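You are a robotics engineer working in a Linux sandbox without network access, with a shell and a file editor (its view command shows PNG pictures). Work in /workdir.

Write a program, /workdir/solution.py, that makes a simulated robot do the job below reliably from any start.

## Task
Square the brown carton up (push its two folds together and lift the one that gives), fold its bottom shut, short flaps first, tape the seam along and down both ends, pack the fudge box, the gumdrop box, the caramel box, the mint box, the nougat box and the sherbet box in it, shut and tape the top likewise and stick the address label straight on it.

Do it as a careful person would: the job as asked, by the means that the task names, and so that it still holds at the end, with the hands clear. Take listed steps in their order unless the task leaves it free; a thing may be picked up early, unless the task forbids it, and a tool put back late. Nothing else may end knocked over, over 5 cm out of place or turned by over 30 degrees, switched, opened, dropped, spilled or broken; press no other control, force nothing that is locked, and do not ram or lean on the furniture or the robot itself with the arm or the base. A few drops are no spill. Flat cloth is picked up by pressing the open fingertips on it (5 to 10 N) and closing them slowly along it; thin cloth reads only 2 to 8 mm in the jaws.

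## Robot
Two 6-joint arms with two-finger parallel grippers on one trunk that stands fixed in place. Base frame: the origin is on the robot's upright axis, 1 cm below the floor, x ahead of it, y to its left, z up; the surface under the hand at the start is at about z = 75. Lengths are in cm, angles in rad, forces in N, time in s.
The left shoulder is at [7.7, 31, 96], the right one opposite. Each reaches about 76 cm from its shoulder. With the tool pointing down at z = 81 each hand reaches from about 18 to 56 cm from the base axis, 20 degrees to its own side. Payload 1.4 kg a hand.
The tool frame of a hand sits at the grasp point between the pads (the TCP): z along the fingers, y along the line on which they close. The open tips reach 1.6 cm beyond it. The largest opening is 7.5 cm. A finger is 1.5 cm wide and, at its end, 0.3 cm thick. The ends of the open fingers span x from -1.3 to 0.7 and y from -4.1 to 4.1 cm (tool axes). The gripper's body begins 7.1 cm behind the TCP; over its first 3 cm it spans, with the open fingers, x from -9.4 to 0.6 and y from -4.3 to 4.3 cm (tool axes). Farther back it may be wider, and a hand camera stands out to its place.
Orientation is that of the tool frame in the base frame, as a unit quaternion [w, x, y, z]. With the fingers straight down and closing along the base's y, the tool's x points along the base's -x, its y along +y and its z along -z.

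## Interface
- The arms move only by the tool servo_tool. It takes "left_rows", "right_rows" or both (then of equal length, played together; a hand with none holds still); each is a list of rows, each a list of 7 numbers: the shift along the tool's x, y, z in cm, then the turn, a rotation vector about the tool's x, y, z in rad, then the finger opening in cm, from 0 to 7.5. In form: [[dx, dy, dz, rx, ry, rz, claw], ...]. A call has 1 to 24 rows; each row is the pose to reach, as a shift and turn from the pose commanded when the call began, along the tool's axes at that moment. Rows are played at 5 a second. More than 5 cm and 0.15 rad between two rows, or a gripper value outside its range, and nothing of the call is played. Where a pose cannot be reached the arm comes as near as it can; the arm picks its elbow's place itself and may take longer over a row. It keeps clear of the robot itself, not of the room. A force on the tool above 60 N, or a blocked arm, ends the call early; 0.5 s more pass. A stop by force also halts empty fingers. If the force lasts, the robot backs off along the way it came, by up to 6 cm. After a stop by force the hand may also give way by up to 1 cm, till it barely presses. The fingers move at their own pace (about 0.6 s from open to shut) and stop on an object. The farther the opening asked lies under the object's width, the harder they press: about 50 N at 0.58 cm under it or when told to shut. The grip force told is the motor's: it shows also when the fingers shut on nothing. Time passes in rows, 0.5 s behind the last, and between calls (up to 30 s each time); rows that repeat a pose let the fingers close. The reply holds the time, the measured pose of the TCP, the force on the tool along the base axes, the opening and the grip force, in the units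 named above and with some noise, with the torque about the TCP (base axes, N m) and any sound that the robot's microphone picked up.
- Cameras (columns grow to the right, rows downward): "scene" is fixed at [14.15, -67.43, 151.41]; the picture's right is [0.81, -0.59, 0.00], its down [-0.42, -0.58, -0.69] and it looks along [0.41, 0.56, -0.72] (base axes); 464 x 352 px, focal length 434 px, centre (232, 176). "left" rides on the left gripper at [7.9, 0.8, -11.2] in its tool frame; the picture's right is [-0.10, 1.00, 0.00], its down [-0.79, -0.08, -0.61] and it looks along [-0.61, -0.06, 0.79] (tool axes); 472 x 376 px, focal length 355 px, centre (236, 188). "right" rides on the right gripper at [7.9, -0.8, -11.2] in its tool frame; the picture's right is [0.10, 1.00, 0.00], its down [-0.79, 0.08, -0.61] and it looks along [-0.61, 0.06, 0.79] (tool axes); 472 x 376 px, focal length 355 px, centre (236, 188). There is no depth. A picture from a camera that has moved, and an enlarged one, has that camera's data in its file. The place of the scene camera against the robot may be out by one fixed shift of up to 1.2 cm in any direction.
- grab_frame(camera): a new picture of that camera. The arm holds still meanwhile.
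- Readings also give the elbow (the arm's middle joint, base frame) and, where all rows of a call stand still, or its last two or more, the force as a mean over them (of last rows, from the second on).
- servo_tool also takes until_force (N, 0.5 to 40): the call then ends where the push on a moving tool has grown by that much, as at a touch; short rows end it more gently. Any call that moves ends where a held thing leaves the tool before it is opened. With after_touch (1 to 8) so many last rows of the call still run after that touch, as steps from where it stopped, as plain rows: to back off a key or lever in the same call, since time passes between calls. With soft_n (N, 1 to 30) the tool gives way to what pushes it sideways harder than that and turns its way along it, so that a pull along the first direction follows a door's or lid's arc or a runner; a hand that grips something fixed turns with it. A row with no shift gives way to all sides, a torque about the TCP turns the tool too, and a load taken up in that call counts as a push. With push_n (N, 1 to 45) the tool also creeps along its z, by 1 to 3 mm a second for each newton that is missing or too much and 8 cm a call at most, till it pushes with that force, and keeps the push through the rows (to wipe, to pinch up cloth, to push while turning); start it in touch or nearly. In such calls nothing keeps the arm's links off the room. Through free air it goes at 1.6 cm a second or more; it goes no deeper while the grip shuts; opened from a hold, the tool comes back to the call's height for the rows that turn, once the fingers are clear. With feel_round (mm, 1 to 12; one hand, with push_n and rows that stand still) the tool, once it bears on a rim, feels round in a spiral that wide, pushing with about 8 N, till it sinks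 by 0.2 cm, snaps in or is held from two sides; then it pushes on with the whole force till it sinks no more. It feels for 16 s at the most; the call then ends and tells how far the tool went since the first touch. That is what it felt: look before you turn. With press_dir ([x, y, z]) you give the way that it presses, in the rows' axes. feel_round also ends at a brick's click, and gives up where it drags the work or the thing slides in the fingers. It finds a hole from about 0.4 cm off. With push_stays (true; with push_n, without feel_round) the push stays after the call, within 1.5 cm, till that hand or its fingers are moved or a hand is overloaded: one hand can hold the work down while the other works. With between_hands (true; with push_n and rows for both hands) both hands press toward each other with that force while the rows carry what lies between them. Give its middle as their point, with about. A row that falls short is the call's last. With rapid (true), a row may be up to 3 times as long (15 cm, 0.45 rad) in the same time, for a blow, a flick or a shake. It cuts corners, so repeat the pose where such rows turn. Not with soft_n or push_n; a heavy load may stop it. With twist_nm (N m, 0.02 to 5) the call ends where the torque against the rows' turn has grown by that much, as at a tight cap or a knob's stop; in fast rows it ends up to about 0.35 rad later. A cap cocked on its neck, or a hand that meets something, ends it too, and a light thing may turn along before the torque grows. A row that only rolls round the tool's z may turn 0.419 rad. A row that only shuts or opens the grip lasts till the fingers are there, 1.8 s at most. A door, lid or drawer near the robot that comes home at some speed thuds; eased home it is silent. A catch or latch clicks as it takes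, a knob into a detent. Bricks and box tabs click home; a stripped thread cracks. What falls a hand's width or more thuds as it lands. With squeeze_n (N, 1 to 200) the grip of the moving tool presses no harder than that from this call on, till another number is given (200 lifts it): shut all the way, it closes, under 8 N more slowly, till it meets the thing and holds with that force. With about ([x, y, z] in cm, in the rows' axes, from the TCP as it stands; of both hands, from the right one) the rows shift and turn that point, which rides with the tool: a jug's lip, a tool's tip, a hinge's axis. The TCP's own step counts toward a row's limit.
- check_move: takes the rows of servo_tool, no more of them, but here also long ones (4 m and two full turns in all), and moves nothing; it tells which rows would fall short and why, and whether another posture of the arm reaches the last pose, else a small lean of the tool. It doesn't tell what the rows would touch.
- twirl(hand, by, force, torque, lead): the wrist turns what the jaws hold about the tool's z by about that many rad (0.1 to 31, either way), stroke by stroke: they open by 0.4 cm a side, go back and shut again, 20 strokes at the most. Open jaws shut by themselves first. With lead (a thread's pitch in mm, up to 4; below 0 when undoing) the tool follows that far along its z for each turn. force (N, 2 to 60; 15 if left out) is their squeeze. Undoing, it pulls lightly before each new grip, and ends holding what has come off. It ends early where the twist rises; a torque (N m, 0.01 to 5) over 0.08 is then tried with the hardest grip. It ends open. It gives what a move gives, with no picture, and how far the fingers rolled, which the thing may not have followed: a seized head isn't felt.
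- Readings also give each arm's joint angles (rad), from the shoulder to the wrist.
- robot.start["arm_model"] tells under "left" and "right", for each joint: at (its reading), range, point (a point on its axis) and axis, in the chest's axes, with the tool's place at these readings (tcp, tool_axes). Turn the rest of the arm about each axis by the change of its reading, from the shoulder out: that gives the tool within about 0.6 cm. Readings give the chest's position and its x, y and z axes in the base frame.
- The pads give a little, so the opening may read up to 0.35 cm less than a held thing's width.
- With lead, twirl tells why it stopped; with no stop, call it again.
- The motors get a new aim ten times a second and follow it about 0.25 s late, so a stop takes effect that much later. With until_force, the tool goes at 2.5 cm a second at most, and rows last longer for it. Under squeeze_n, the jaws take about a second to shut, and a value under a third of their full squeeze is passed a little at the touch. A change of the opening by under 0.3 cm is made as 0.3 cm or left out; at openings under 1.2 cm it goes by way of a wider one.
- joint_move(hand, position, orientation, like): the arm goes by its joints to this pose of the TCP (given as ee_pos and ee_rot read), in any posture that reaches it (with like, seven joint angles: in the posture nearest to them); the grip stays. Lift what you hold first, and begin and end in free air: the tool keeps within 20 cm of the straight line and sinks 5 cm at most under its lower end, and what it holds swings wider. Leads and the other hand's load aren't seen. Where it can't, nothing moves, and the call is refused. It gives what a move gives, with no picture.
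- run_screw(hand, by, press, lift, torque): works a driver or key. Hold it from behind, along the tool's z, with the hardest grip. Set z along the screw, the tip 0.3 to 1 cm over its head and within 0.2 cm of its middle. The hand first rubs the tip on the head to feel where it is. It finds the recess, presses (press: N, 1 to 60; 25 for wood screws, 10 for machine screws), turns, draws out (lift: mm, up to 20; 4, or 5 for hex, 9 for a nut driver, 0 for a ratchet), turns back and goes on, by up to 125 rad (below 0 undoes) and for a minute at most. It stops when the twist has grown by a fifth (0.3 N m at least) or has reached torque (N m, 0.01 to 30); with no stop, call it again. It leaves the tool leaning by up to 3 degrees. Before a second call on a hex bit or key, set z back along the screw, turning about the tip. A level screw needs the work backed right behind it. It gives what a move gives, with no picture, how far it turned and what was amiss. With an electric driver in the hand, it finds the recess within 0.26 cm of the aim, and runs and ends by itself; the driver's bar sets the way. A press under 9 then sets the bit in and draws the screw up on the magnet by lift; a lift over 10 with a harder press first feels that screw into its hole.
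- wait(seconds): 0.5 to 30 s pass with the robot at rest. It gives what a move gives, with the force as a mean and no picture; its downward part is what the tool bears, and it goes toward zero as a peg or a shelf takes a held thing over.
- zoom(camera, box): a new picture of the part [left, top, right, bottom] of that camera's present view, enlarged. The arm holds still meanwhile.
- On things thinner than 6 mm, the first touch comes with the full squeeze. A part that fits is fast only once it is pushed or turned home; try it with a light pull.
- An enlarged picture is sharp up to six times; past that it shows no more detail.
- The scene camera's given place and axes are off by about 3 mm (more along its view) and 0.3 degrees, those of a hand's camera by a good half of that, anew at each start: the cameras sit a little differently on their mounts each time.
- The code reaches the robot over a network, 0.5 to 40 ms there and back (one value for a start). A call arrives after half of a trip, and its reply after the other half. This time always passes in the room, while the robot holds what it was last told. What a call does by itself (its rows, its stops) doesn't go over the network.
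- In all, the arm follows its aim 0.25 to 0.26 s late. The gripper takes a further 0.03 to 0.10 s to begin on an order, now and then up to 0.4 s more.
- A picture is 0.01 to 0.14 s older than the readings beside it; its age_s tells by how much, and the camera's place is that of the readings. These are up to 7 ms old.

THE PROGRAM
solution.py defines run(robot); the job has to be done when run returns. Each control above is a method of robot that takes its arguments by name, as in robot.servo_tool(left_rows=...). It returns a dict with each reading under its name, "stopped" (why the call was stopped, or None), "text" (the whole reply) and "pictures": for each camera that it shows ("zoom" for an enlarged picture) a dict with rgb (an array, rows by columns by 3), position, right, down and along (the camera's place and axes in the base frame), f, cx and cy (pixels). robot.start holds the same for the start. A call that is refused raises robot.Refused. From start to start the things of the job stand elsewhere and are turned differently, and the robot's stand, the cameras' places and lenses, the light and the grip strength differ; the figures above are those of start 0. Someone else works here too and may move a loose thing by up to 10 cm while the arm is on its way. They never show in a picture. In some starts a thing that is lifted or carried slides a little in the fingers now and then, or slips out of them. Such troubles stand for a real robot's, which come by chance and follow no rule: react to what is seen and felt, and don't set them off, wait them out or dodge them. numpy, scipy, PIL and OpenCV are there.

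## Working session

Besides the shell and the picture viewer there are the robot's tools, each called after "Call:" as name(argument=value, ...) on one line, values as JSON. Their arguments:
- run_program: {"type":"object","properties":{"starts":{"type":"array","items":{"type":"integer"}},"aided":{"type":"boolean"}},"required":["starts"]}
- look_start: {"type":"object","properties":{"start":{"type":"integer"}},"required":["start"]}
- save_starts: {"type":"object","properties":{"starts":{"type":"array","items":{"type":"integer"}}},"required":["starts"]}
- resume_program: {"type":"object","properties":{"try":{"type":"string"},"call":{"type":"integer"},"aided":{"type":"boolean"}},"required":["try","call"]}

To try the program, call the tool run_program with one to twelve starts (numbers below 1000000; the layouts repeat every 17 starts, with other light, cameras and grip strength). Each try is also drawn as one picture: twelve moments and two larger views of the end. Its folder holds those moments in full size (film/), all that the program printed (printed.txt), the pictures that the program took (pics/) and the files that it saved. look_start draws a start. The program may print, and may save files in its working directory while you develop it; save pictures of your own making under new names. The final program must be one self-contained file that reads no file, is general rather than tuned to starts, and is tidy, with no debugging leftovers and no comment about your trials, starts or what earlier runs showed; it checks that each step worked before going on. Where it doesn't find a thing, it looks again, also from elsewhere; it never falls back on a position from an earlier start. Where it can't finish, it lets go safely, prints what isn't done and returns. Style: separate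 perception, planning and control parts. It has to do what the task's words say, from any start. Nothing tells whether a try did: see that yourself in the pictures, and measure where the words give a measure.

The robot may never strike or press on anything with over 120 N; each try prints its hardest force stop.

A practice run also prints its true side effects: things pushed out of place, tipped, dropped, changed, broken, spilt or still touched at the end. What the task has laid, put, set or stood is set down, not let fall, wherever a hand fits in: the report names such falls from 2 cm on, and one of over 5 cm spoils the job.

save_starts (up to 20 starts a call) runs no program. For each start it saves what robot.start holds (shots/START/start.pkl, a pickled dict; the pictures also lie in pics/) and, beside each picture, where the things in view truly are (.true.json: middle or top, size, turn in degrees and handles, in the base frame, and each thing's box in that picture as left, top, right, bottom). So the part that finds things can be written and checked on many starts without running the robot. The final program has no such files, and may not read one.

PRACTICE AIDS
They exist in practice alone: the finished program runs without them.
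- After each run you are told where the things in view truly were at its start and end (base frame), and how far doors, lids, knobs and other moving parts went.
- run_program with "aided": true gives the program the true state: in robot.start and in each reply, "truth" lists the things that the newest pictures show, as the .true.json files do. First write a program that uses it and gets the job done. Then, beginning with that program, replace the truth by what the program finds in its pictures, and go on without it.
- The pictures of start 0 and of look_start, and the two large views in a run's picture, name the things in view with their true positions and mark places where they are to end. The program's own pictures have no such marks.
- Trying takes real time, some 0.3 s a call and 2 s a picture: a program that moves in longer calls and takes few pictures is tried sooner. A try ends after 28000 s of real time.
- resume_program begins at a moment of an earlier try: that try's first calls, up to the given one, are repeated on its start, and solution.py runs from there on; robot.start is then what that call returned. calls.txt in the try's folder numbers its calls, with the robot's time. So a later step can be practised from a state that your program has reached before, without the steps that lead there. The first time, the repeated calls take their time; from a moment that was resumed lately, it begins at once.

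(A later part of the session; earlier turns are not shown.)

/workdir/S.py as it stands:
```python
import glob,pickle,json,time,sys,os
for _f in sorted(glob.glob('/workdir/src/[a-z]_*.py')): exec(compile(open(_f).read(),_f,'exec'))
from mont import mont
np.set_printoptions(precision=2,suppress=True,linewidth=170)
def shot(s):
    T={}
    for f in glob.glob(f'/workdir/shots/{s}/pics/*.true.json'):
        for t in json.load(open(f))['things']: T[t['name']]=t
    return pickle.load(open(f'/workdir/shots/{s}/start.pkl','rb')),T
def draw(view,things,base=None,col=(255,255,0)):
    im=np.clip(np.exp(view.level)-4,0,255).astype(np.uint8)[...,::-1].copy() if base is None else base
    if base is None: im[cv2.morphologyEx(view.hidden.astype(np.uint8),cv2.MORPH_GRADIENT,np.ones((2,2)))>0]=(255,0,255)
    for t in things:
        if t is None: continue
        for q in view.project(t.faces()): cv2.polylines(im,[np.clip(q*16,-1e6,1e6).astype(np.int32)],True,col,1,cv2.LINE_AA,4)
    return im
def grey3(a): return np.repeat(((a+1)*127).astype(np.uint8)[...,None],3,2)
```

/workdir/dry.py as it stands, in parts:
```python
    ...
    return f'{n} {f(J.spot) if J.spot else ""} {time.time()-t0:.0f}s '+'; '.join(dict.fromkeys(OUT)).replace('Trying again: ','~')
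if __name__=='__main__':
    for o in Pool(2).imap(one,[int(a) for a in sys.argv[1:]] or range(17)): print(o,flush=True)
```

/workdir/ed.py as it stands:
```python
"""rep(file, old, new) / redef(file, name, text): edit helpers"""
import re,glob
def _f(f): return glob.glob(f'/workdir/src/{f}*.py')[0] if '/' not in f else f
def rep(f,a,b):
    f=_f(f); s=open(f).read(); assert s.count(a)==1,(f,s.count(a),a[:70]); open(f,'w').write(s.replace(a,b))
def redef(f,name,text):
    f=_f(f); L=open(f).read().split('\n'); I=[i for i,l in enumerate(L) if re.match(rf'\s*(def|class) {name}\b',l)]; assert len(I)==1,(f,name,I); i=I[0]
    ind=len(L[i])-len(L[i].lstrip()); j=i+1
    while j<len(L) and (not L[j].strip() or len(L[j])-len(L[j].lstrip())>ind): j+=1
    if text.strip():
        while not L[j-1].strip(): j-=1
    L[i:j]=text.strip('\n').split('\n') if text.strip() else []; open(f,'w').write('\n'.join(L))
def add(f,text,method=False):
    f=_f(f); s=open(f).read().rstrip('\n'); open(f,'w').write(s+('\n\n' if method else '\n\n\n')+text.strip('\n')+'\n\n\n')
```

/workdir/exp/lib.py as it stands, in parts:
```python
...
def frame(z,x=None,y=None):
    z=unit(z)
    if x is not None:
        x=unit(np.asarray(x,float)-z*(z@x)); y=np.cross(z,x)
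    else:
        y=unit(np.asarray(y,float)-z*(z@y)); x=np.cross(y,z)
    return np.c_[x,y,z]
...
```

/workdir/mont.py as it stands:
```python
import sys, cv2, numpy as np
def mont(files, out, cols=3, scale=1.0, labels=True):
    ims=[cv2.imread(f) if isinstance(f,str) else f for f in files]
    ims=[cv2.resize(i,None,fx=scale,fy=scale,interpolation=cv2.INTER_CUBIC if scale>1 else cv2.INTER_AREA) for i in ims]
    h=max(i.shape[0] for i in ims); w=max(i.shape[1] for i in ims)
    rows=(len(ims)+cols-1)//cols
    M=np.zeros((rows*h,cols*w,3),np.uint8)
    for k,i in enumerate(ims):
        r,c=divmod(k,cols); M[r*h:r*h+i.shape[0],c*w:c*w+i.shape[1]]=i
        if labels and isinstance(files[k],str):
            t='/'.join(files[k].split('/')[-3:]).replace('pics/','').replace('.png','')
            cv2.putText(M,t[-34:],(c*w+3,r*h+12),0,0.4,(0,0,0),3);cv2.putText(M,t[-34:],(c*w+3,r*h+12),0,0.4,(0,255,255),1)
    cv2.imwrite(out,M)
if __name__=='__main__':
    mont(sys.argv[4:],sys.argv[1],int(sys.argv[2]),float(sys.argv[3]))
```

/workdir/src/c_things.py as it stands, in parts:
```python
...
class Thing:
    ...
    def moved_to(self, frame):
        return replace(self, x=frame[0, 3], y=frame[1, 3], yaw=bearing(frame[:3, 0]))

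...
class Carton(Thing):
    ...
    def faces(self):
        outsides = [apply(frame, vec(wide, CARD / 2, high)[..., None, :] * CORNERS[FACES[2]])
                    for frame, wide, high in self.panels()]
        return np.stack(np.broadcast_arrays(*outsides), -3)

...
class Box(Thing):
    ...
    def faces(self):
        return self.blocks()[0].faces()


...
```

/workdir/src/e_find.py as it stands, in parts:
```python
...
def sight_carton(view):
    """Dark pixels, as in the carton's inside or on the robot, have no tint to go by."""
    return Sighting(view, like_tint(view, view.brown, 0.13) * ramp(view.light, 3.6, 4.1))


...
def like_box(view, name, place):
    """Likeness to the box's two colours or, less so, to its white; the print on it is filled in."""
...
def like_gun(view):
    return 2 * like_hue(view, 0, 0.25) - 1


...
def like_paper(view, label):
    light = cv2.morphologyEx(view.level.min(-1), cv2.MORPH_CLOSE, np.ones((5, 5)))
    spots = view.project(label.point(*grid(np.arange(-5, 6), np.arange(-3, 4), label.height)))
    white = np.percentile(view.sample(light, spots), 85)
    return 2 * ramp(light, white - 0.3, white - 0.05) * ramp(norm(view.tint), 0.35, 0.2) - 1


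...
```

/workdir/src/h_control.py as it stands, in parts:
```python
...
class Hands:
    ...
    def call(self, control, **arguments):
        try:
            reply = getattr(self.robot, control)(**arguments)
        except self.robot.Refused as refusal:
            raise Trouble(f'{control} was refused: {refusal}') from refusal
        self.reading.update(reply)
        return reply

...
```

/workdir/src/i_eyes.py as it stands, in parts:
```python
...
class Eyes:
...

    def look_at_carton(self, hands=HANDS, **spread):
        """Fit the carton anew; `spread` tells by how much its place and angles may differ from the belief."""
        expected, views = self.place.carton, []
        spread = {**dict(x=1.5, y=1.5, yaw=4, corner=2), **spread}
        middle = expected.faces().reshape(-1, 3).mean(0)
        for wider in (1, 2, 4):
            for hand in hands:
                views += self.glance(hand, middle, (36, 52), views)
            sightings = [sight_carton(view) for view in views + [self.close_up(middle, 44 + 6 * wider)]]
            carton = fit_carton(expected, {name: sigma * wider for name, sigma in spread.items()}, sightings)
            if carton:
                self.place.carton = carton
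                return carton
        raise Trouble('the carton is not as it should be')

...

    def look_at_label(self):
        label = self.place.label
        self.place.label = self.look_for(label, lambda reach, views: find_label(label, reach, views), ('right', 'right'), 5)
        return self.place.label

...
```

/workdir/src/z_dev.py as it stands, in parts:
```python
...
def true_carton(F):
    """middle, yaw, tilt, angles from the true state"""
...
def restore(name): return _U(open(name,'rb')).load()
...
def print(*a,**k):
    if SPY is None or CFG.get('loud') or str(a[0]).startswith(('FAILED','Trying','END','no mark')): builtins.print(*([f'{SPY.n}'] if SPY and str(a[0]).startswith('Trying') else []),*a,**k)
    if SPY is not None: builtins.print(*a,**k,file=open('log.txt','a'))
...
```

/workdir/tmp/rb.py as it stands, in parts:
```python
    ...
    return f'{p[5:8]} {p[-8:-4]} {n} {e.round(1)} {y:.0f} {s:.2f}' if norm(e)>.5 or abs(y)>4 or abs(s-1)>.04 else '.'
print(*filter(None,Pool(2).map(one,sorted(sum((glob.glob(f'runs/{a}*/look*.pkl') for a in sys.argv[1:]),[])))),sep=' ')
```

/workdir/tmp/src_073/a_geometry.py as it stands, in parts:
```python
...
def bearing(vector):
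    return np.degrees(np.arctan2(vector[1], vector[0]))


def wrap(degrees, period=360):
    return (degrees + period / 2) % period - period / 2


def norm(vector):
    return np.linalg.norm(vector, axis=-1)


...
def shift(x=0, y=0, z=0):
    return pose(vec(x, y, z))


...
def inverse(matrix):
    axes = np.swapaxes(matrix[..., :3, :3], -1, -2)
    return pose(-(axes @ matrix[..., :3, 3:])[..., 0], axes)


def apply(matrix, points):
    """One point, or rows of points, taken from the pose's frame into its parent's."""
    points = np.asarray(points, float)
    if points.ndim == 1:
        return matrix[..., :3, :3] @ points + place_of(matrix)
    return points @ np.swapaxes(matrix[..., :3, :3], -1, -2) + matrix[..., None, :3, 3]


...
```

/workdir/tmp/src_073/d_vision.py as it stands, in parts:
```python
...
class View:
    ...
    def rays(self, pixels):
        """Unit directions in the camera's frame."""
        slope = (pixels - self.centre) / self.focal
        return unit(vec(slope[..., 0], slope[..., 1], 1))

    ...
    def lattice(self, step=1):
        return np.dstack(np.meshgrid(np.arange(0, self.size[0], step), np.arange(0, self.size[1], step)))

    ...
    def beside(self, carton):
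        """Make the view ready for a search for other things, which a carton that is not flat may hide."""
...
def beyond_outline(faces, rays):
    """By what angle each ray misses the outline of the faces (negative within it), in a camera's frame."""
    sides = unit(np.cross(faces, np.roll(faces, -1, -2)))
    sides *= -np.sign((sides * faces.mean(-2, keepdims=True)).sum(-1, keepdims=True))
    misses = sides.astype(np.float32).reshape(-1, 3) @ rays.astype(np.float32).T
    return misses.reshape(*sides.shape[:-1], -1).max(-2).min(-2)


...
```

Call:
run_program(starts=[0,1,2,3,4,5], aided=true)

```text
start 0: the program ran to its end; ended at 380 s after 195 calls; force stops 0; side effects: none; picture: runs/074_start0/film.png
truly, at the start (base frame, cm): brown carton middle [47.1, -13.5, 75.1], turned -98.0 degrees; fudge box middle [38.7, 12.8, 76.7], turned -3.0 degrees; brown carton inside top [42.6, -12.9, 83.8], turned -98.0 degrees; gumdrop box middle [43.8, 29.8, 76.4], turned -14.0 degrees; caramel box middle [67.9, 15.6, 76.6], turned -75.0 degrees; mint box middle [53.1, 19.8, 76.1], turned 42.0 degrees; nougat box middle [74.0, -3.4, 76.4], turned -162.0 degrees; sherbet box middle [66.1, 30.1, 76.5], turned 49.0 degrees; address label middle [63.0, -40.9, 82.5], turned -94.0 degrees; brown carton left bottom flap middle [38.6, -8.8, 75.8], turned to 0.0 degrees (shut 90.0, open 0.0); brown carton front bottom flap middle [37.8, -12.2, 75.1], turned to 0.0 degrees (shut 90.0, open 0.0); brown carton left wall middle [47.5, -10.0, 75.8], turned to 2.0 degrees (shut 90.0, open 0.0); brown carton back bottom flap middle [35.5, -29.1, 76.1], turned to 0.0 degrees (shut 90.0, open 0.0); brown carton right bottom flap middle [35.4, -32.6, 75.4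], turned to -0.0 degrees (shut 90.0, open 0.0); brown carton back wall middle [44.8, -30.3, 76.1], turned to 178.0 degrees (shut 90.0, open 0.0); brown carton left top flap middle [56.4, -11.2, 75.8], turned to 0.0 degrees (shut 90.0, open 0.0)
truly, at the end (base frame, cm): brown carton middle [47.1, -13.5, 75.1], turned -98.0 degrees; brown carton inside top [42.6, -12.9, 83.8], turned -98.0 degrees; gumdrop box middle [43.8, 29.8, 76.4], turned -14.0 degrees; caramel box middle [54.1, 36.8, 76.6], turned -80.0 degrees; mint box middle [39.3, 42.6, 76.1], turned 112.0 degrees; nougat box middle [69.9, -0.6, 76.4], turned -162.0 degrees; sherbet box middle [66.1, 30.1, 76.5], turned 49.0 degrees; address label middle [63.0, -40.9, 82.5], turned -94.0 degrees; brown carton left top flap middle [56.4, -11.2, 75.8], turned to 0.0 degrees (shut 90.0, open 0.0); brown carton front top flap middle [56.4, -14.7, 75.1], turned to 0.0 degrees (shut 90.0, open 0.0); brown carton left wall middle [47.5, -10.0, 75.8], turned to 2.0 degrees (shut 90.0, open 0.0); brown carton left bottom flap middle [38.6, -8.8, 75.8], turned to 0.0 degrees (shut 90.0, open 0.0); leaflet middle [89.9, -5.7, 88.2], turned -94.0 degrees; brown carton front bottom flap middle [37.8, -12.2, 75.1], turned to 0.0 degrees (shut 90.0, open 0.0); brown carton back top flap middle [54.1, -31.6, 76.1], turned to 0.0 degrees (shut 90.0, open 0.0); brown carton back wall middle [44.8, -30.3, 76.1], turned to 178.0 degrees (shut 90.0, open 0.0)
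truly, parts that move: brown carton left bottom flap turns from 90 (shut) to 0 (open) degrees: 0 at the start, 0 to 0 on the way, 0 at the end; brown carton front bottom flap turns from 90 (shut) to 0 (open) degrees: 0 at the start, 0 to 0 on the way, 0 at the end; brown carton left wall turns from 90 (shut) to 0 (open) degrees: 2 at the start, 2 to 2 on the way, 2 at the end; brown carton back bottom flap turns from 90 (shut) to 0 (open) degrees: 0 at the start, 0 to 0 on the way, 0 at the end; brown carton right bottom flap turns from 90 (shut) to 0 (open) degrees: -0 at the start, -0 to -0 on the way, -0 at the end; brown carton back wall turns from 90 (shut) to 0 (open) degrees: 178 at the start, 178 to 178 on the way, 178 at the end; brown carton left top flap turns from 90 (shut) to 0 (open) degrees: 0 at the start, 0 to 0 on the way, 0 at the end; brown carton front top flap turns from 90 (shut) to 0 (open) degrees: 0 at the start, 0 to 0 on the way, 0 at the end
FAILED make room for the carton 194 Trouble('it did not work in several tries') until:1917 < gather_boxes:2059 < run:2721

start 1: the program ran to its end; ended at 309 s after 240 calls; force stops 0; side effects: none; picture: runs/074_start1/film.png
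truly, at the start (base frame, cm): brown carton middle [46.5, -4.1, 74.3], turned -95.0 degrees; fudge box middle [42.2, 34.6, 75.9], turned 44.0 degrees; brown carton inside top [42.1, -3.7, 83.0], turned -95.0 degrees; gumdrop box middle [64.3, 24.8, 75.6], turned 28.0 degrees; caramel box middle [53.7, 21.0, 75.8], turned -161.0 degrees; mint box middle [40.2, 19.8, 75.3], turned 95.0 degrees; nougat box middle [65.6, -2.1, 75.6], turned 171.0 degrees; sherbet box middle [74.4, 9.6, 75.7], turned -69.0 degrees; address label middle [61.4, -41.0, 81.7], turned -95.0 degrees; brown carton left bottom flap middle [37.8, 0.2, 75.0], turned to 0.0 degrees (shut 90.0, open 0.0); brown carton front bottom flap middle [37.2, -3.3, 74.3], turned to 0.0 degrees (shut 90.0, open 0.0); brown carton left wall middle [46.8, -0.6, 75.0], turned to 2.0 degrees (shut 90.0, open 0.0); red tape gun middle [44.2, -52.7, 77.0], turned 5.0 degrees; brown carton left top flap middle [55.8, -1.4, 75.0], turned to 0.0 degrees (shut 90.0, open 0.0); brown carton right bottom flap middle [35.8, -23.7, 74.6], turned to -0.0 degrees (shut 90.0, open 0.0); brown carton back bottom flap middle [35.7, -20.2, 75.3], turned to 0.0 degrees (shut 90.0, open 0.0)
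truly, at the end (base frame, cm): brown carton middle [46.5, -4.1, 74.3], turned -95.0 degrees; fudge box middle [42.2, 34.6, 75.9], turned 44.0 degrees; brown carton inside top [42.1, -3.7, 83.0], turned -95.0 degrees; gumdrop box middle [64.3, 24.8, 75.6], turned 28.0 degrees; caramel box middle [53.7, 21.0, 75.8], turned -161.0 degrees; mint box middle [40.2, 19.8, 75.3], turned 95.0 degrees; nougat box middle [65.6, -2.1, 75.6], turned 171.0 degrees; sherbet box middle [74.4, 9.6, 75.7], turned -69.0 degrees; address label middle [61.4, -41.0, 81.7], turned -95.0 degrees
truly, parts that move: brown carton left bottom flap turns from 90 (shut) to 0 (open) degrees: 0 at the start, 0 to 0 on the way, 0 at the end; brown carton front bottom flap turns from 90 (shut) to 0 (open) degrees: 0 at the start, 0 to 0 on the way, 0 at the end; brown carton left wall turns from 90 (shut) to 0 (open) degrees: 2 at the start, 2 to 2 on the way, 2 at the end; brown carton left top flap turns from 90 (shut) to 0 (open) degrees: 0 at the start, 0 to 0 on the way, 0 at the end; brown carton right bottom flap turns from 90 (shut) to 0 (open) degrees: -0 at the start, -0 to -0 on the way, -0 at the end; brown carton back bottom flap turns from 90 (shut) to 0 (open) degrees: 0 at the start, 0 to 0 on the way, 0 at the end; brown carton right wall turns from 90 (shut) to 0 (open) degrees: 2 at the start, 2 to 2 on the way, 2 at the end; brown carton back wall turns from 90 (shut) to 0 (open) degrees: 178 at the start, 178 to 178 on the way, 178 at the end
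84 Trying again: the tape gun has been moved
103 Trying again: the gun is not to be seen
124 Trying again: the tape gun has been moved
128 Trying again: the tape gun has been moved
147 Trying again: the gun is not to be seen
159 Trying again: the tape gun has been moved
178 Trying again: the gun is not to be seen
182 Trying again: the gun is not to be seen
200 Trying again: the gun is not to be seen
212 Trying again: the tape gun has been moved
231 Trying again: the gun is not to be seen
235 Trying again: the gun is not to be seen
FAILED lay the tape gun ready 239 Trouble('the gun is not to be seen') look_for:1831 < look_at_gun:1841 < g:2655 < take_gun:2120 < <lambda>:2145

start 2: the program ran to its end; ended at 357 s after 219 calls; force stops 0; side effects: none; picture: runs/074_start2/film.png
truly, at the start (base frame, cm): brown carton middle [34.9, -5.5, 74.8], turned -104.0 degrees; brown carton inside top [30.6, -4.4, 83.5], turned -104.0 degrees; gumdrop box middle [36.8, 18.5, 76.0], turned 158.0 degrees; caramel box middle [48.8, 10.9, 76.2], turned -96.0 degrees; mint box middle [46.9, 25.0, 75.7], turned -162.0 degrees; nougat box middle [25.4, 38.9, 76.0], turned -77.0 degrees; sherbet box middle [44.4, 35.3, 76.1], turned 137.0 degrees; address label middle [54.3, -30.1, 82.1], turned -94.0 degrees; brown carton left bottom flap middle [27.0, 0.1, 75.5], turned to 0.0 degrees (shut 90.0, open 0.0); brown carton front bottom flap middle [25.8, -3.2, 74.8], turned to 0.0 degrees (shut 90.0, open 0.0); brown carton left wall middle [35.8, -2.1, 75.5], turned to 2.0 degrees (shut 90.0, open 0.0); brown carton back bottom flap middle [21.7, -19.7, 75.8], turned to 0.0 degrees (shut 90.0, open 0.0); brown carton back wall middle [30.8, -21.9,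 75.8], turned to 178.0 degrees (shut 90.0, open 0.0); brown carton left top flap middle [44.5, -4.3, 75.5], turned to 0.0 degrees (shut 90.0, open 0.0); brown carton front top flap middle [44.0, -7.8, 74.8], turned to 0.0 degrees (shut 90.0, open 0.0); brown carton back top flap middle [39.9, -24.2, 75.8], turned to 0.0 degrees (shut 90.0, open 0.0)
truly, at the end (base frame, cm): brown carton middle [28.3, -1.0, 74.8], turned -78.0 degrees; fudge box middle [31.6, 48.0, 76.3], turned -32.0 degrees; brown carton inside top [23.9, -2.0, 83.5], turned -78.0 degrees; gumdrop box middle [44.8, 47.9, 76.0], turned 115.0 degrees; caramel box middle [55.3, 41.9, 76.2], turned -76.0 degrees; mint box middle [34.4, 31.4, 75.7], turned -87.0 degrees; nougat box middle [25.4, 38.9, 76.0], turned -77.0 degrees; sherbet box middle [44.4, 35.3, 76.1], turned 137.0 degrees; address label middle [54.3, -30.1, 82.1], turned -94.0 degrees; brown carton left bottom flap middle [18.8, 0.5, 75.5], turned to 0.0 degrees (shut 90.0, open 0.0); brown carton front bottom flap middle [19.1, -3.0, 74.8], turned to 0.0 degrees (shut 90.0, open 0.0); brown carton left wall middle [27.6, 2.4, 75.5], turned to 2.0 degrees (shut 90.0, open 0.0); brown carton back bottom flap middle [22.6, -19.6, 75.8], turned to 0.0 degrees (shut 90.0, open 0.0); brown carton left top flap middle [36.4, 4.3, 75.5], turned to 0.0 degrees (shut 90.0, open 0.0); brown carton back wall middle [31.8, -17.7, 75.8], turned to 178.0 degrees (shut 90.0, open 0.0); brown carton front top flap middle [37.5, 0.9, 74.8], turned to 0.0 degrees (shut 90.0, open 0.0)
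truly, parts that move: brown carton left bottom flap turns from 90 (shut) to 0 (open) degrees: 0 at the start, 0 to 0 on the way, 0 at the end; brown carton front bottom flap turns from 90 (shut) to 0 (open) degrees: 0 at the start, 0 to 0 on the way, 0 at the end; brown carton left wall turns from 90 (shut) to 0 (open) degrees: 2 at the start, 2 to 2 on the way, 2 at the end; brown carton back bottom flap turns from 90 (shut) to 0 (open) degrees: 0 at the start, 0 to 0 on the way, 0 at the end; brown carton back wall turns from 90 (shut) to 0 (open) degrees: 178 at the start, 178 to 178 on the way, 178 at the end; brown carton left top flap turns from 90 (shut) to 0 (open) degrees: 0 at the start, 0 to 0 on the way, 0 at the end; brown carton front top flap turns from 90 (shut) to 0 (open) degrees: 0 at the start, 0 to 0 on the way, 0 at the end; brown carton back top flap turns from 90 (shut) to 0 (open) degrees: 0 at the start, 0 to 0 on the way, 0 at the end
78 Trying again: a move was stopped: stopped in row 10 (right hand): the held thing left the tool; the commanded pose is now the measured one
112 Trying again: the fudge box is not well in the hand
FAILED square the carton up 218 Trouble('it did not work in several tries') until:1917 < shape:1921 < square_up:2253 < run:2721

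start 3: the program ran to its end; ended at 1224 s after 679 calls; force stops 0; side effects: parcel fudge broken; nougat box was let fall 5 cm into its place; picture: runs/074_start3/film.png
truly, at the start (base frame, cm): brown carton middle [49.7, 18.0, 75.0], turned -86.0 degrees; fudge box middle [40.7, 34.8, 76.5], turned 86.0 degrees; brown carton inside top [45.2, 17.6, 83.7], turned -86.0 degrees; gumdrop box middle [27.9, 14.9, 76.2], turned -171.0 degrees; caramel box middle [46.1, 46.8, 76.4], turned -153.0 degrees; mint box middle [56.2, 37.7, 75.9], turned 46.0 degrees; nougat box middle [30.0, 36.3, 76.2], turned -84.0 degrees; sherbet box middle [57.1, 48.2, 76.3], turned -173.0 degrees; address label middle [69.7, -22.1, 82.3], turned -104.0 degrees; brown carton back bottom flap middle [41.6, 0.3, 76.0], turned to 0.0 degrees (shut 90.0, open 0.0); brown carton right bottom flap middle [42.2, -3.1, 75.3], turned to -0.0 degrees (shut 90.0, open 0.0); brown carton front bottom flap middle [40.3, 17.3, 75.0], turned to 0.0 degrees (shut 90.0, open 0.0); brown carton left bottom flap middle [40.4, 20.8, 75.7], turned to 0.0 degrees (shut 90.0, open 0.0); brown carton back wall middle [50.9, 1.0, 76.0], turned to 178.0 degrees (shut 90.0, open 0.0); brown carton left wall middle [49.4, 21.5, 75.7], turned to 2.0 degrees (shut 90.0, open 0.0); brown carton back top flap middle [60.3, 1.7, 76.0], turned to 0.0 degrees (shut 90.0, open 0.0)
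truly, at the end (base frame, cm): brown carton middle [40.7, 13.7, 80.0], turned -40.0 degrees; gumdrop box middle [33.7, 4.9, 76.9], turned -129.0 degrees; caramel box middle [39.5, -0.7, 77.1], turned -130.0 degrees; mint box middle [37.4, 9.1, 77.9], turned 47.0 degrees; nougat box middle [43.3, 4.7, 80.2], turned -133.0 degrees; sherbet box middle [38.9, 0.7, 80.1], turned 45.0 degrees; address label middle [69.7, -22.1, 82.3], turned -104.0 degrees; brown carton back top flap middle [29.9, 0.5, 89.4], turned to 3.9 degrees (shut 90.0, open 0.0); brown carton front top flap middle [40.7, 13.8, 89.4], turned to -0.6 degrees (shut 90.0, open 0.0); brown carton left top flap middle [25.9, 14.7, 89.0], turned to 1.3 degrees (shut 90.0, open 0.0); brown carton back wall middle [29.7, 0.2, 80.0], turned to 90.9 degrees (shut 90.0, open 0.0); brown carton right top flap middle [44.5, -0.7, 89.0], turned to 1.4 degrees (shut 90.0, open 0.0); brown carton left wall middle [25.8, 14.8, 80.0], turned to 89.1 degrees (shut 90.0, open 0.0); brown carton back bottom flap middle [32.5, 3.6, 75.0], turned to 90.1 degrees (shut 90.0, open 0.0); brown carton left bottom flap middle [29.2, 12.1, 75.4], turned to 89.8 degrees (shut 90.0, open 0.0); brown carton right wall middle [44.6, -0.8, 80.0], turned to 89.1 degrees (shut 90.0, open 0.0)
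truly, parts that move: brown carton back bottom flap turns from 90 (shut) to 0 (open) degrees: 0 at the start, -21.6 to 90.3 on the way, 90.1 at the end; brown carton right bottom flap turns from 90 (shut) to 0 (open) degrees: -0 at the start, -0.8 to 151.5 on the way, 89.8 at the end; brown carton front bottom flap turns from 90 (shut) to 0 (open) degrees: 0 at the start, -8.9 to 90.4 on the way, 90.2 at the end; brown carton left bottom flap turns from 90 (shut) to 0 (open) degrees: 0 at the start, 0 to 155.4 on the way, 89.8 at the end; brown carton back wall turns from 90 (shut) to 0 (open) degrees: 178 at the start, 45 to 178 on the way, 90.9 at the end; brown carton left wall turns from 90 (shut) to 0 (open) degrees: 2 at the start, 2 to 107.3 on the way, 89.1 at the end; brown carton back top flap turns from 90 (shut) to 0 (open) degrees: 0 at the start, 0 to 5.9 on the way, 3.9 at the end; brown carton left top flap turns from 90 (shut) to 0 (open) degrees: 0 at the start, -0.7 to 1.5 on the way, 1.3 at the end
491 Trying again: the nougat box is not well in the hand
509 Trying again: the nougat box is not well in the hand
527 Trying again: the nougat box is not well in the hand
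547 Trying again: the nougat box is not well in the hand
565 Trying again: the nougat box is not well in the hand
586 Trying again: a move was stopped: stopped in row 4 (left hand): the held thing left the tool; the commanded pose is now the measured one
FAILED fold the short top flaps 678 Trouble('it did not work in several tries') until:1917 < shape:1921 < fold_short_top_flaps:2390 < run:2721

start 4: the program ran to its end; ended at 471 s after 261 calls; force stops 0; side effects: none; picture: runs/074_start4/film.png
truly, at the start (base frame, cm): brown carton middle [40.3, -9.7, 74.9], turned -92.0 degrees; fudge box middle [31.1, 8.1, 76.5], turned 19.0 degrees; brown carton inside top [35.8, -9.5, 83.5], turned -92.0 degrees; gumdrop box middle [43.0, 9.1, 76.1], turned -100.0 degrees; caramel box middle [63.5, -10.9, 76.4], turned -90.0 degrees; mint box middle [44.9, 27.9, 75.8], turned -153.0 degrees; nougat box middle [60.0, 2.7, 76.1], turned 16.0 degrees; sherbet box middle [55.2, 23.7, 76.3], turned 161.0 degrees; address label middle [56.9, -45.9, 82.2], turned -92.0 degrees; brown carton back bottom flap middle [30.2, -26.3, 75.8], turned to 0.0 degrees (shut 90.0, open 0.0); brown carton back wall middle [39.6, -26.7, 75.8], turned to 178.0 degrees (shut 90.0, open 0.0); brown carton front bottom flap middle [30.9, -9.3, 74.9], turned to 0.0 degrees (shut 90.0, open 0.0); brown carton left bottom flap middle [31.4, -5.8, 75.6], turned to 0.0 degrees (shut 90.0, open 0.0); brown carton back top flap middle [49.0, -27.0, 75.8], turned to 0.0 degrees (shut 90.0, open 0.0); brown carton left wall middle [40.4, -6.2, 75.6], turned to 2.0 degrees (shut 90.0, open 0.0); brown carton front top flap middle [49.6, -10.0, 74.9], turned to 0.0 degrees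 (shut 90.0, open 0.0)
truly, at the end (base frame, cm): fudge box middle [41.3, 40.9, 76.5], turned 107.0 degrees; brown carton inside top [36.0, 11.5, 83.5], turned -84.0 degrees; gumdrop box middle [53.0, 39.6, 76.1], turned -78.0 degrees; caramel box middle [61.3, 16.1, 76.4], turned -101.0 degrees; mint box middle [45.0, 28.8, 75.8], turned -155.0 degrees; nougat box middle [54.7, 29.0, 76.1], turned 110.0 degrees; sherbet box middle [29.4, 41.2, 76.3], turned -65.0 degrees; address label middle [56.9, -45.9, 82.2], turned -92.0 degrees; brown carton back bottom flap middle [32.9, -5.9, 75.9], turned to 0.0 degrees (shut 90.0, open 0.0); brown carton right bottom flap middle [33.6, -9.4, 75.2], turned to -0.0 degrees (shut 90.0, open 0.0); brown carton left wall middle [40.0, 15.4, 75.6], turned to 2.2 degrees (shut 90.0, open 0.0); brown carton left bottom flap middle [31.1, 14.5, 75.6], turned to 0.0 degrees (shut 90.0, open 0.0); brown carton back wall middle [42.2, -5.0, 75.9], turned to 177.8 degrees (shut 90.0, open 0.0); brown carton right wall middle [42.6, -8.5, 75.2], turned to 2.2 degrees (shut 90.0, open 0.0); brown carton front bottom flap middle [31.1, 10.9, 74.9], turned to 0.3 degrees (shut 90.0, open 0.0); brown carton left top flap middle [49.0, 16.4, 75.6], turned to 0.0 degrees (shut 90.0, open 0.0)
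truly, parts that move: brown carton back bottom flap turns from 90 (shut) to 0 (open) degrees: 0 at the start, 0 to 0 on the way, 0 at the end; brown carton back wall turns from 90 (shut) to 0 (open) degrees: 178 at the start, 74.6 to 178 on the way, 177.8 at the end; brown carton front bottom flap turns from 90 (shut) to 0 (open) degrees: 0 at the start, 0 to 0.3 on the way, 0.3 at the end; brown carton left bottom flap turns from 90 (shut) to 0 (open) degrees: 0 at the start, 0 to 0 on the way, 0 at the end; brown carton back top flap turns from 90 (shut) to 0 (open) degrees: 0 at the start, 0 to 0 on the way, 0 at the end; brown carton left wall turns from 90 (shut) to 0 (open) degrees: 2 at the start, 2 to 105.4 on the way, 2.2 at the end; brown carton front top flap turns from 90 (shut) to 0 (open) degrees: 0 at the start, 0 to 0.3 on the way, 0.3 at the end; brown carton left top flap turns from 90 (shut) to 0 (open) degrees: 0 at the start, 0 to 0 on the way, 0 at the end
205 Trying again: a move was stopped: stopped in row 5 (right hand): the held thing left the tool; the commanded pose is now the measured one
FAILED square the carton up 260 Trouble('a move was stopped: stopped in row 5 (right hand): the held thing left the tool; the commanded pose is now the measured one') play:1627 < move:1617 < draw_back:1652 < overbend:2241 < until:1910

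start 5: the program ran to its end; ended at 910 s after 517 calls; force stops 1, the hardest at 60 N; side effects: none; picture: runs/074_start5/film.png
truly, at the start (base frame, cm): brown carton middle [40.7, -2.2, 73.2], turned -99.0 degrees; fudge box middle [30.1, 22.3, 74.8], turned -6.0 degrees; brown carton inside top [36.3, -1.5, 81.9], turned -99.0 degrees; gumdrop box middle [50.8, 30.2, 74.5], turned 107.0 degrees; caramel box middle [59.4, 40.3, 74.7], turned -50.0 degrees; mint box middle [41.8, 18.7, 74.2], turned 125.0 degrees; nougat box middle [55.7, 12.1, 74.5], turned -103.0 degrees; sherbet box middle [64.6, 26.7, 74.6], turned -10.0 degrees; address label middle [59.1, -38.4, 80.5], turned -84.0 degrees; brown carton front bottom flap middle [31.4, -0.7, 73.2], turned to 0.0 degrees (shut 90.0, open 0.0); brown carton left bottom flap middle [32.4, 2.7, 73.9], turned to 0.0 degrees (shut 90.0, open 0.0); brown carton back bottom flap middle [28.7, -17.4, 74.2], turned to 0.0 degrees (shut 90.0, open 0.0); brown carton left wall middle [41.2, 1.3, 73.9], turned to 2.0 degrees (shut 90.0, open 0.0); brown carton back wall middle [37.9, -19.0, 74.2], turned to 178.0 degrees (shut 90.0, open 0.0); brown carton front top flap middle [49.9, -3.7, 73.2], turned to 0.0 degrees (shut 90.0, open 0.0); brown carton left top flap middle [50.1, -0.2, 73.9], turned to 0.0 degrees (shut 90.0, open 0.0)
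truly, at the end (base frame, cm): brown carton middle [38.7, 8.3, 73.2], turned -90.0 degrees; fudge box middle [40.9, 42.6, 74.8], turned 117.0 degrees; brown carton inside top [34.2, 8.3, 81.9], turned -90.0 degrees; gumdrop box middle [50.8, 30.2, 74.5], turned 107.0 degrees; caramel box middle [59.5, 40.2, 74.7], turned -49.0 degrees; mint box middle [31.6, 51.1, 74.2], turned 130.0 degrees; nougat box middle [50.3, 41.3, 74.5], turned -85.0 degrees; sherbet box middle [30.9, 39.1, 74.6], turned -67.0 degrees; address label middle [59.1, -38.4, 80.5], turned -84.0 degrees; brown carton back bottom flap middle [29.2, -5.7, 83.1], turned to 0.0 degrees (shut 90.0, open 0.0); brown carton back wall middle [38.6, -5.8, 83.1], turned to 145.8 degrees (shut 90.0, open 0.0); brown carton right bottom flap middle [29.6, -10.8, 78.0], turned to -0.1 degrees (shut 90.0, open 0.0); brown carton right wall middle [38.6, -10.9, 78.0], turned to 34.2 degrees (shut 90.0, open 0.0); brown carton back top flap middle [48.0, -5.8, 83.1], turned to -0.0 degrees (shut 90.0, open 0.0); brown carton right top flap middle [47.6, -10.9, 78.0], turned to -0.1 degrees (shut 90.0, open 0.0); brown carton left bottom flap middle [29.7, 13.4, 78.3], turned to 0.0 degrees (shut 90.0, open 0.0)
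truly, parts that move: brown carton front bottom flap turns from 90 (shut) to 0 (open) degrees: 0 at the start, 0 to 0.8 on the way, 0.7 at the end; brown carton left bottom flap turns from 90 (shut) to 0 (open) degrees: 0 at the start, 0 to 0 on the way, 0 at the end; brown carton back bottom flap turns from 90 (shut) to 0 (open) degrees: 0 at the start, 0 to 0 on the way, 0 at the end; brown carton left wall turns from 90 (shut) to 0 (open) degrees: 2 at the start, 2 to 107.3 on the way, 34.2 at the end; brown carton back wall turns from 90 (shut) to 0 (open) degrees: 178 at the start, 72.7 to 178 on the way, 145.8 at the end; brown carton front top flap turns from 90 (shut) to 0 (open) degrees: 0 at the start, 0 to 0.5 on the way, 0.5 at the end; brown carton left top flap turns from 90 (shut) to 0 (open) degrees: 0 at the start, -0.1 to 0 on the way, -0 at the end; brown carton back top flap turns from 90 (shut) to 0 (open) degrees: 0 at the start, -0.1 to 0 on the way, -0 at the end
144 Trying again: a move was stopped: stopped in row 4 (left hand): the held thing left the tool; the commanded pose is now the measured one
192 Trying again: a move was stopped: stopped in row 4 (right hand): the held thing left the tool; the commanded pose is now the measured one
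224 Trying again: there is no way to pinch the flap
506 Trying again: a move was stopped: stopped in row 1 (right hand): the force on the tool passed its limit at 60 N (the readings are from after the stop); the commanded pose is now the measured one
FAILED tape the bottom 516 Trouble('a move was stopped: stopped in row 1 (right hand): the force on the tool passed its limit at 60 N (the readings are from after the stop); the commanded pose is now the measured one') play:1627 < grip:1637 < lay_gun:2137 < carrying_gun:2148 < __exit__:148
```

```bash
cd /workdir
for s in 0 2 4; do echo == $s; tail -14 runs/074_start$s/log.txt | cut -c1-150; done; echo == 5; sed -n '/^#2/,/^#5/p' runs/074_start5/log.txt | cut -c1-150
```

```text
== 0
#0 look over the  @61 20s
#1 lay the tape g @82 1s
   87 fudge (38.9,13.4,86) [8.  5.2 3.4] (array([ 0.2, -0.1, -0. ]), -1, [5.3, 8.1, 3.4])
   104 mint (53.5,20.4,-48) [7.1 4.6 2.2] (array([ 0.4, -0.2,  0. ]), 0, [4.6, 7.1, 2.2])
   119 caramel (68.3,16.4,15) [7.6 5.1 3.3] (array([ 0.4, -0.1,  0. ]), 0, [5.1, 7.6, 3.2])
   135 nougat (74.2,-2.8,-73) [8.  4.5 2.8] (array([ 0.1, -0.3,  0. ]), -1, [4.5, 8.1, 2.8])
   145 nougat (74.1,-2.1,-73) [7.9 4.4 2.8] (array([ 0.3,  0.1, -0. ]), 0, [4.5, 8.1, 2.8])
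   159 nougat (72.7,-1.3,-68) [7.7 4.3 2.7] (array([ 0. ,  0.4, -0.1]), 5, [4.5, 8.1, 2.8])
   170 nougat (72.2,-1.2,-73) [8.  4.5 2.8] (array([ 0.2, -0. ,  0. ]), 1, [4.5, 8.1, 2.8])
   180 nougat (71.6,-0.7,-74) [8.  4.4 2.8] (array([ 0.1,  0. , -0. ]), 0, [4.5, 8.1, 2.8])
   189 nougat (70.7,-0.0,-75) [8.  4.5 2.8] (array([0.1, 0.1, 0. ]), -1, [4.5, 8.1, 2.8])
FAILED make room for the carton 194 Trouble('it did not work in several tries') until:1917 < gather_boxes:2059 < run:2721
   195 end T(46.2,-21.2,-97) t89 c2 
== 2
   103 fudge (20.6,23.5,-28) [7.9 5.2 3.4] (array([-0. , -0.1, -0. ]), 1, [5.0, 7.7, 3.3])
Trying again: the fudge box is not well in the hand
   122 fudge (20.3,19.9,-35) [7.8 5.1 3.3] (array([-0.3,  0.1, -0. ]), 1, [5.0, 7.7, 3.3])
   139 gumdrop (37.6,18.9,68) [7.6 4.9 2.7] (array([-0.1, -0. , -0. ]), 0, [4.8, 7.6, 2.7])
   154 mint (47.8,25.3,108) [6.8 4.4 2.1] (array([-0. , -0.1, -0. ]), 0, [4.4, 6.8, 2.1])
   169 caramel (49.7,11.3,-6) [7.2 4.8 3.1] (array([ 0.1,  0. , -0. ]), 0, [4.8, 7.3, 3.1])
#2 make room for  @179 11s
   [182] right hand out of reach, approached as far as the arm can: row 12 (row 12: the arm would meet the robot's body; short by 1.6 cm and 0.087 ra
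  184 see(33.7,-13.3,-103) c2  | T(33.7,-13.3,-104) t90 c2 
  196 see(31.0,-7.9,-80) c3  | T(30.9,-8.0,-80) t90 c2 
  207 see(30.9,-8.5,-80) c3  | T(30.9,-8.8,-79) t90 c2 
  218 see(30.9,-8.5,-79) c3  | T(30.9,-9.0,-78) t90 c2 
FAILED square the carton up 218 Trouble('it did not work in several tries') until:1917 < shape:1921 < square_up:2253 < run:2721
   219 end T(30.9,-9.0,-78) t90 c2 
== 4
   119 sherbet (55.1,23.2,70) [7.5 5.  3.1] (array([ 0.2, -0.2, -0.1]), -1, [5.0, 7.5, 3.1])
   136 nougat (59.4,2.4,106) [8.1 4.5 2.8] (array([-0.1,  0.1,  0. ]), 0, [4.6, 8.3, 2.9])
   153 caramel (63.0,-11.2,-1) [7.8 5.2 3.4] (array([ 0.1,  0.2, -0. ]), -1, [5.2, 7.8, 3.3])
#2 make room for  @164 12s
  169 see(39.2,-18.5,-93) c2  | T(39.3,-18.4,-93) t90 c2 
  181 see(41.6,-6.8,-85) c2  | T(41.6,-6.7,-85) t90 c2 
  198 see(41.4,-4.9,-84) c44  | T(41.3,-4.9,-85) t90 c45 
   [205] stopped in row 5 (right hand): the held thing left the tool; the commanded pose is now the measured one
Trying again: a move was stopped: stopped in row 5 (right hand): the held thing left the tool; the commanded pose is now the measured one
  215 see(40.8,3.7,-85) c71  | T(40.7,5.6,-85) t90 c45 
  237 see(40.6,4.2,-84) c29  | T(40.8,3.3,-84) t90 c2 
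  260 see(39.8,3.3,-87) c28  | T(40.8,3.3,-84) t90 c2 
FAILED square the carton up 260 Trouble('a move was stopped: stopped in row 5 (right hand): the held thing left the tool; the commanded pose is now th
   261 end T(40.8,3.3,-84) t90 c2 
== 5
#2 make room for  @149 11s
  154 see(39.6,-10.4,-99) c2  | T(39.6,-10.4,-99) t90 c2 
  165 see(40.6,-7.2,-86) c2  | T(40.4,-7.0,-86) t90 c2 
  185 see(40.1,-5.0,-87) c47  | T(39.9,-4.9,-87) t90 c46 
   [192] stopped in row 4 (right hand): the held thing left the tool; the commanded pose is now the measured one
Trying again: a move was stopped: stopped in row 4 (right hand): the held thing left the tool; the commanded pose is now the measured one
  202 see(38.7,1.3,-88) c105  | T(38.9,2.7,-90) t90 c46 
#3 square the car @202 3s
  224 see(37.1,4.6,-45) c115 F46 | T(38.9,2.6,-90) t90 c46 
#4 stand it botto @224 2s
Trying again: there is no way to pinch the flap
   [229] right hand out of reach, approached as far as the arm can: row 3 (row 3: joint 4 at its end (1 is at the shoulder); short by 1.3 cm and 0.01
  234 see(39.0,4.3,-43) c118 R44 F46 | T(38.9,2.6,-90) t90 c46 
  250 see(36.0,2.8,-31) c109 R44 F46 | T(38.9,2.6,-90) t90 c46 
  264 see(36.3,1.1,-43) c112 R44 F46 L67 | T(38.9,2.7,-90) t90 c46 
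  275 see(37.9,5.7,-30) c96 R126 F46 L62 | T(38.9,2.6,-90) t90 c45 
  290 see(36.7,0.4,-50) c102 R82 F46 L81 | T(38.9,2.5,-90) t90 c45 
#5 fold the short @290 10s
```

```bash
cd /workdir && export PYTHONPATH=$PYTHONPATH:. OMP_NUM_THREADS=1 OPENBLAS_NUM_THREADS=1 && cat lk.py && ./show Calibration | sed -n 1,45p && python3 - <<'E'
from ed import *
add('d_v','''def misfit(thing, sighting):
    """Along the outline, how many pixels contradict it (unlike the thing inside, or like it outside), and how many tell."""
    view = sighting.view
    seen = apply(inverse(view.frame), thing.faces())
    beyond = beyond_outline(seen, view.rays(view.lattice(3)).reshape(-1, 3)) * norm(seen).mean()
    likeness = sighting.likeness[::3, ::3].ravel() * (np.abs(np.abs(beyond) - 1.4) < 0.7)
    return (likeness * np.sign(beyond) > 0.5).sum(), (np.abs(likeness) > 0.5).sum()
''')
E
cat > tmp/lc.py <<'E'
from S import *
from multiprocessing import Pool
def truth_of(L):
    t=true_carton(L['truth'])
    if t is None: return None
    m,yaw,tilt,A=t; m=apply(L['G'],m); b=L['before'].carton
    c=replace(b,x=m[0],y=m[1],yaw=b.yaw+wrap(yaw+bearing(L['G'][:3,0])-b.yaw,180),lying=tilt>45,corner=A['rw'] if np.isfinite(A['rw']) else b.corner)
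    if c.lying and c.other_end_shut: c=c.moved_to(c.frame@shift(y=-c.flap/2))
    return c
def one(p):
    L=restore(p)
    if L['name']!='look_at_carton' or L['r'] is None: return
    S=[sight_carton(L['cal'].view(s)) for s in L['shots']]; c=L['r']; t=truth_of(L)
    M=np.array([misfit(c,s) for s in S]); e=(np.hypot(c.x-t.x,c.y-t.y),abs(c.yaw-t.yaw),abs(c.corner-t.corner),c.lying!=t.lying) if t else (np.nan,)*4
    return M[:,0].sum()/M[:,1].sum(),p[5:].replace('_start',':').replace('/look','@')[:-4],np.round(M[:,0]/np.maximum(M[:,1],1),2),np.round(e,1)
if __name__=='__main__':
    R=sorted([r for r in Pool(2).map(one,sorted(p for a in sys.argv[1:] for p in glob.glob(f'runs/{a}*/look*.pkl'))) if r],key=lambda r:r[0])
    bad=lambda r:r[3][0]>1 or r[3][1]>3.5 or r[3][2]>6 or r[3][3]
    print(len(R),'good misfit pct',np.percentile([r[0] for r in R if not bad(r)],[50,80,90,100]))
    for r in R:
        if (bad(r) or r[0]>.04) and r[0]<.3: print('%.3f'%r[0],*r[1:],'BAD' if bad(r) else '')
E
python3 tmp/lc.py 06 07
```

```text
"""lk.py RUN call...: montage of logged looks with the result drawn -> tmp/m.png"""
from S import *
d=sorted(glob.glob(f'runs/{sys.argv[1]}*'))[-1]; rows=[]
for n in sys.argv[2:]:
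    L=restore(f'{d}/look{int(n):04d}.pkl'); ims=[]
    for s in L['shots'][-3:]:
        v=L['cal'].view(s); ims.append(cv2.resize(draw(v,[L['r']] if L['r'] else [],s.picture['rgb'][...,::-1].copy()),(400,312)))
    rows.append(np.hstack(ims+[ims[0]*0]*(3-len(ims))))
cv2.imwrite('tmp/m.png',np.vstack(rows))
# d_w_calib.py
class Calibration:
    """The errors of the arms and cameras, and how each camera shows grey and the carton's brown."""
    errors: np.ndarray = field(default_factory=lambda: np.zeros((7, 6)))
    colours: dict = field(default_factory=dict)

    # For each arm its mount, joints and camera; then the scene camera. In cm and degrees.
    SPREAD = np.array([[1.5, 1.5, 1.5, 1, 1, 1.5], [1, 1.5, 1.5, 3, 3, 3], [0.2] * 6] * 2
                      + [[0.8, 0.8, 0.8, 0.3, 0.3, 0.3]])

    def arm(self, hand):
        return Arm(hand, *self.errors[3 * HANDS.index(hand):][:2])

    def camera(self, shot):
        if shot.camera == 'scene':
            picture = shot.picture
            axes = np.c_[picture['right'], picture['down'], picture['along']]
            return pose(picture['position'], axes) @ twist(self.errors[6])
        hand = shot.camera
        return self.arm(hand).tool(shot.joints[hand]) @ hand_camera(hand) @ twist(self.errors[3 * HANDS.index(hand) + 2])

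    def view(self, shot):
        view = View(shot.picture, self.camera(shot))
        unlearnt = np.median(view.tint, (0, 1)), view.brown, view.table_light
        view.grey, view.brown, view.table_light = self.colours.get(shot.camera, unlearnt)
        view.tint -= view.grey
        coarse = view.lattice(4)
        mask = beyond_outline(apply(inverse(view.frame), PEDESTAL.faces()), view.rays(coarse.reshape(-1, 2))) < 0.015
        mask = cv2.resize(mask.reshape(coarse.shape[:2]).astype(np.uint8), view.size.tolist())
        if shot.camera in HANDS:
            mask[int(0.8 * view.size[1]):] = 1
            for side in (-1, 1):
                finger = (FINGER_OUTLINE + [0, shot.gaps[shot.camera] / 2, 0]) * [1, side, 1]
                pixels = view.pixels(apply(inverse(hand_camera(shot.camera)), finger))
                cv2.fillConvexPoly(mask, cv2.convexHull(pixels.astype(np.int32)), 1)
            mask = cv2.dilate(mask, np.ones((11, 11)))
        view.hidden = mask > 0
        for hand in HANDS:
            middles, radii = self.arm(hand).balls(shot.joints[hand], shot.gaps[hand], shot.loads[hand])
            count = len(radii) - (len(HAND_BALLS) + 2 * len(FINGER_BALLS)) * (hand == shot.camera)
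            foot = place_of(self.arm(hand).base) + np.outer([-5, 0, 5], UP)
            view.hide(np.vstack([foot, middles[:count]]), np.r_[[4.5] * 3, radii[:count]] + 1.2)
        return view

    def learn_colours(self, shots, carton):
76 good misfit pct [0.01 0.06 0.08 0.12]
0.039 061:13@0408 [0.07 0.01 0.01] [0.  3.2 3.  1. ] BAD
0.041 074:3@0678 [0.05 0.04 0.02] [0.3 0.3 1.5 0. ] 
0.046 074:3@0458 [0.08 0.  ] [0.3 0.4 4.  0. ] 
0.052 068:13@0529 [0.09 0.  ] [0.2 1.  2.7 0. ] 
0.056 074:3@0417 [0.09 0.  ] [0.3 0.7 3.9 0. ] 
0.057 074:3@0395 [0.14 0.01 0.  ] [0.4 0.5 2.4 0. ] 
0.057 068:13@0553 [0.1 0. ] [0.2 1.3 3.1 0. ] 
0.057 062:13@0397 [0.01 0.01 0.14] [0.8 0.2 0.2 1. ] BAD
0.058 068:13@0616 [0.1 0. ] [0.2 1.3 3.  0. ] 
0.060 074:3@0665 [0.05 0.08 0.02] [0.1 0.2 1.9 0. ] 
0.064 068:13@0592 [0.11 0.  ] [0.2 1.4 3.2 0. ] 
0.076 068:13@0472 [0.13 0.  ] [0.2 1.1 2.9 0. ] 
0.078 074:3@0361 [0.08 0.11 0.04] [0.1 0.6 0.1 0. ] 
0.081 065:13@0423 [0.12 0.11 0.  ] [0.3 0.4 1.2 0. ] 
0.085 067:13@0444 [0.14 0.  ] [0.2 0.9 2.9 0. ] 
0.087 072:13@0768 [0.1  0.16 0.02] [0.2 0.6 1.9 0. ] 
0.087 062:13@0413 [0.11 0.14 0.  ] [0.3 0.  2.4 0. ] 
0.092 068:13@0448 [0.16 0.  ] [0.2 0.9 2.6 0. ] 
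0.119 074:3@0438 [0.19 0.  ] [0.2 0.2 4.  0. ] 
0.152 074:4@0260 [0.14 0.04 0.16 0.17 0.13 0.25] [ 1.   2.8 26.2  0. ] BAD
0.165 074:4@0215 [0.23 0.1  0.15] [ 1.9  0.1 26.2  0. ] BAD
0.187 074:4@0237 [0.12 0.17 0.23 0.25 0.12 0.26] [ 0.9  0.  26.9  0. ] BAD
0.188 074:5@0516 [0.15 0.22 0.23] [ 3.1 54.  85.8  1. ] BAD
0.193 074:5@0202 [0.17 0.23 0.18] [ 1.4  2.7 58.2  0. ] BAD
0.233 074:5@0436 [0.12 0.29 0.3 ] [ 3.1 66.5 77.   1. ] BAD
0.238 074:5@0250 [0.17 0.33 0.24] [ 3.  59.1 62.5  1. ] BAD
0.245 074:5@0275 [0.21 0.28 0.25] [ 3.3 60.4 50.5  1. ] BAD
0.247 074:5@0234 [0.17 0.31 0.29] [ 1.7 47.4 71.8  1. ] BAD
0.248 074:5@0290 [0.15 0.24 0.28 0.31 0.26 0.29] [ 3.1 40.5 56.9  1. ] BAD
0.249 074:5@0368 [0.15 0.38 0.23] [ 3.1 54.7 74.6  1. ] BAD
0.255 074:5@0264 [0.15 0.32 0.27] [ 3.1 47.5 65.6  1. ] BAD
0.296 074:5@0224 [0.24 0.4  0.32 0.27 0.28 0.31] [ 2.7 45.1 68.5  1. ] BAD
```

```bash
cd /workdir && export PYTHONPATH=$PYTHONPATH:. OMP_NUM_THREADS=1 OPENBLAS_NUM_THREADS=1 && cat > lk.py <<'E'
"""lk.py RUN[:start] call... [L]: montage of logged looks with the result drawn -> tmp/m.png (L: likeness too)"""
from S import *
rows=[]; like='L' in sys.argv
for n in sys.argv[1:]:
    if n=='L': continue
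    if ':' in n or not rows and n[0]=='0': d=sorted(glob.glob('runs/'+n.replace(':','_start')+('' if ':' in n else '*')))[-1]; continue
    L=restore(f'{d}/look{int(n):04d}.pkl'); ims=[]; lk=[]; r=L['r']
    if not hasattr(r,'faces'): r={'look_at_gun':L['before'].gun,'look_at_label':L['before'].label}.get(L['name'],L['before'].carton)
    for s in L['shots'][-3:]:
        v=L['cal'].view(s); ims.append(cv2.resize(draw(v,[r],s.picture['rgb'][...,::-1].copy()),(330,260)))
        if like:
            l=sight_carton(v).likeness if isinstance(r,Carton) else like_gun(v) if isinstance(r,Gun) else like_paper(v,r) if isinstance(r,Label) else like_box(v.beside(L['before'].carton),L['a'][0],r.place)
            lk.append(cv2.resize(draw(v,[r],np.dstack([np.uint8(127*(l+1))]*3)),(330,260)))
    for im in (ims,lk):
        if im: rows.append(np.hstack(im+[im[0]*0]*(3-len(im))))
cv2.imwrite('tmp/m.png',np.vstack(rows))
E
python3 lk.py 074:3 438 361 L
```

```text
(no output)
```

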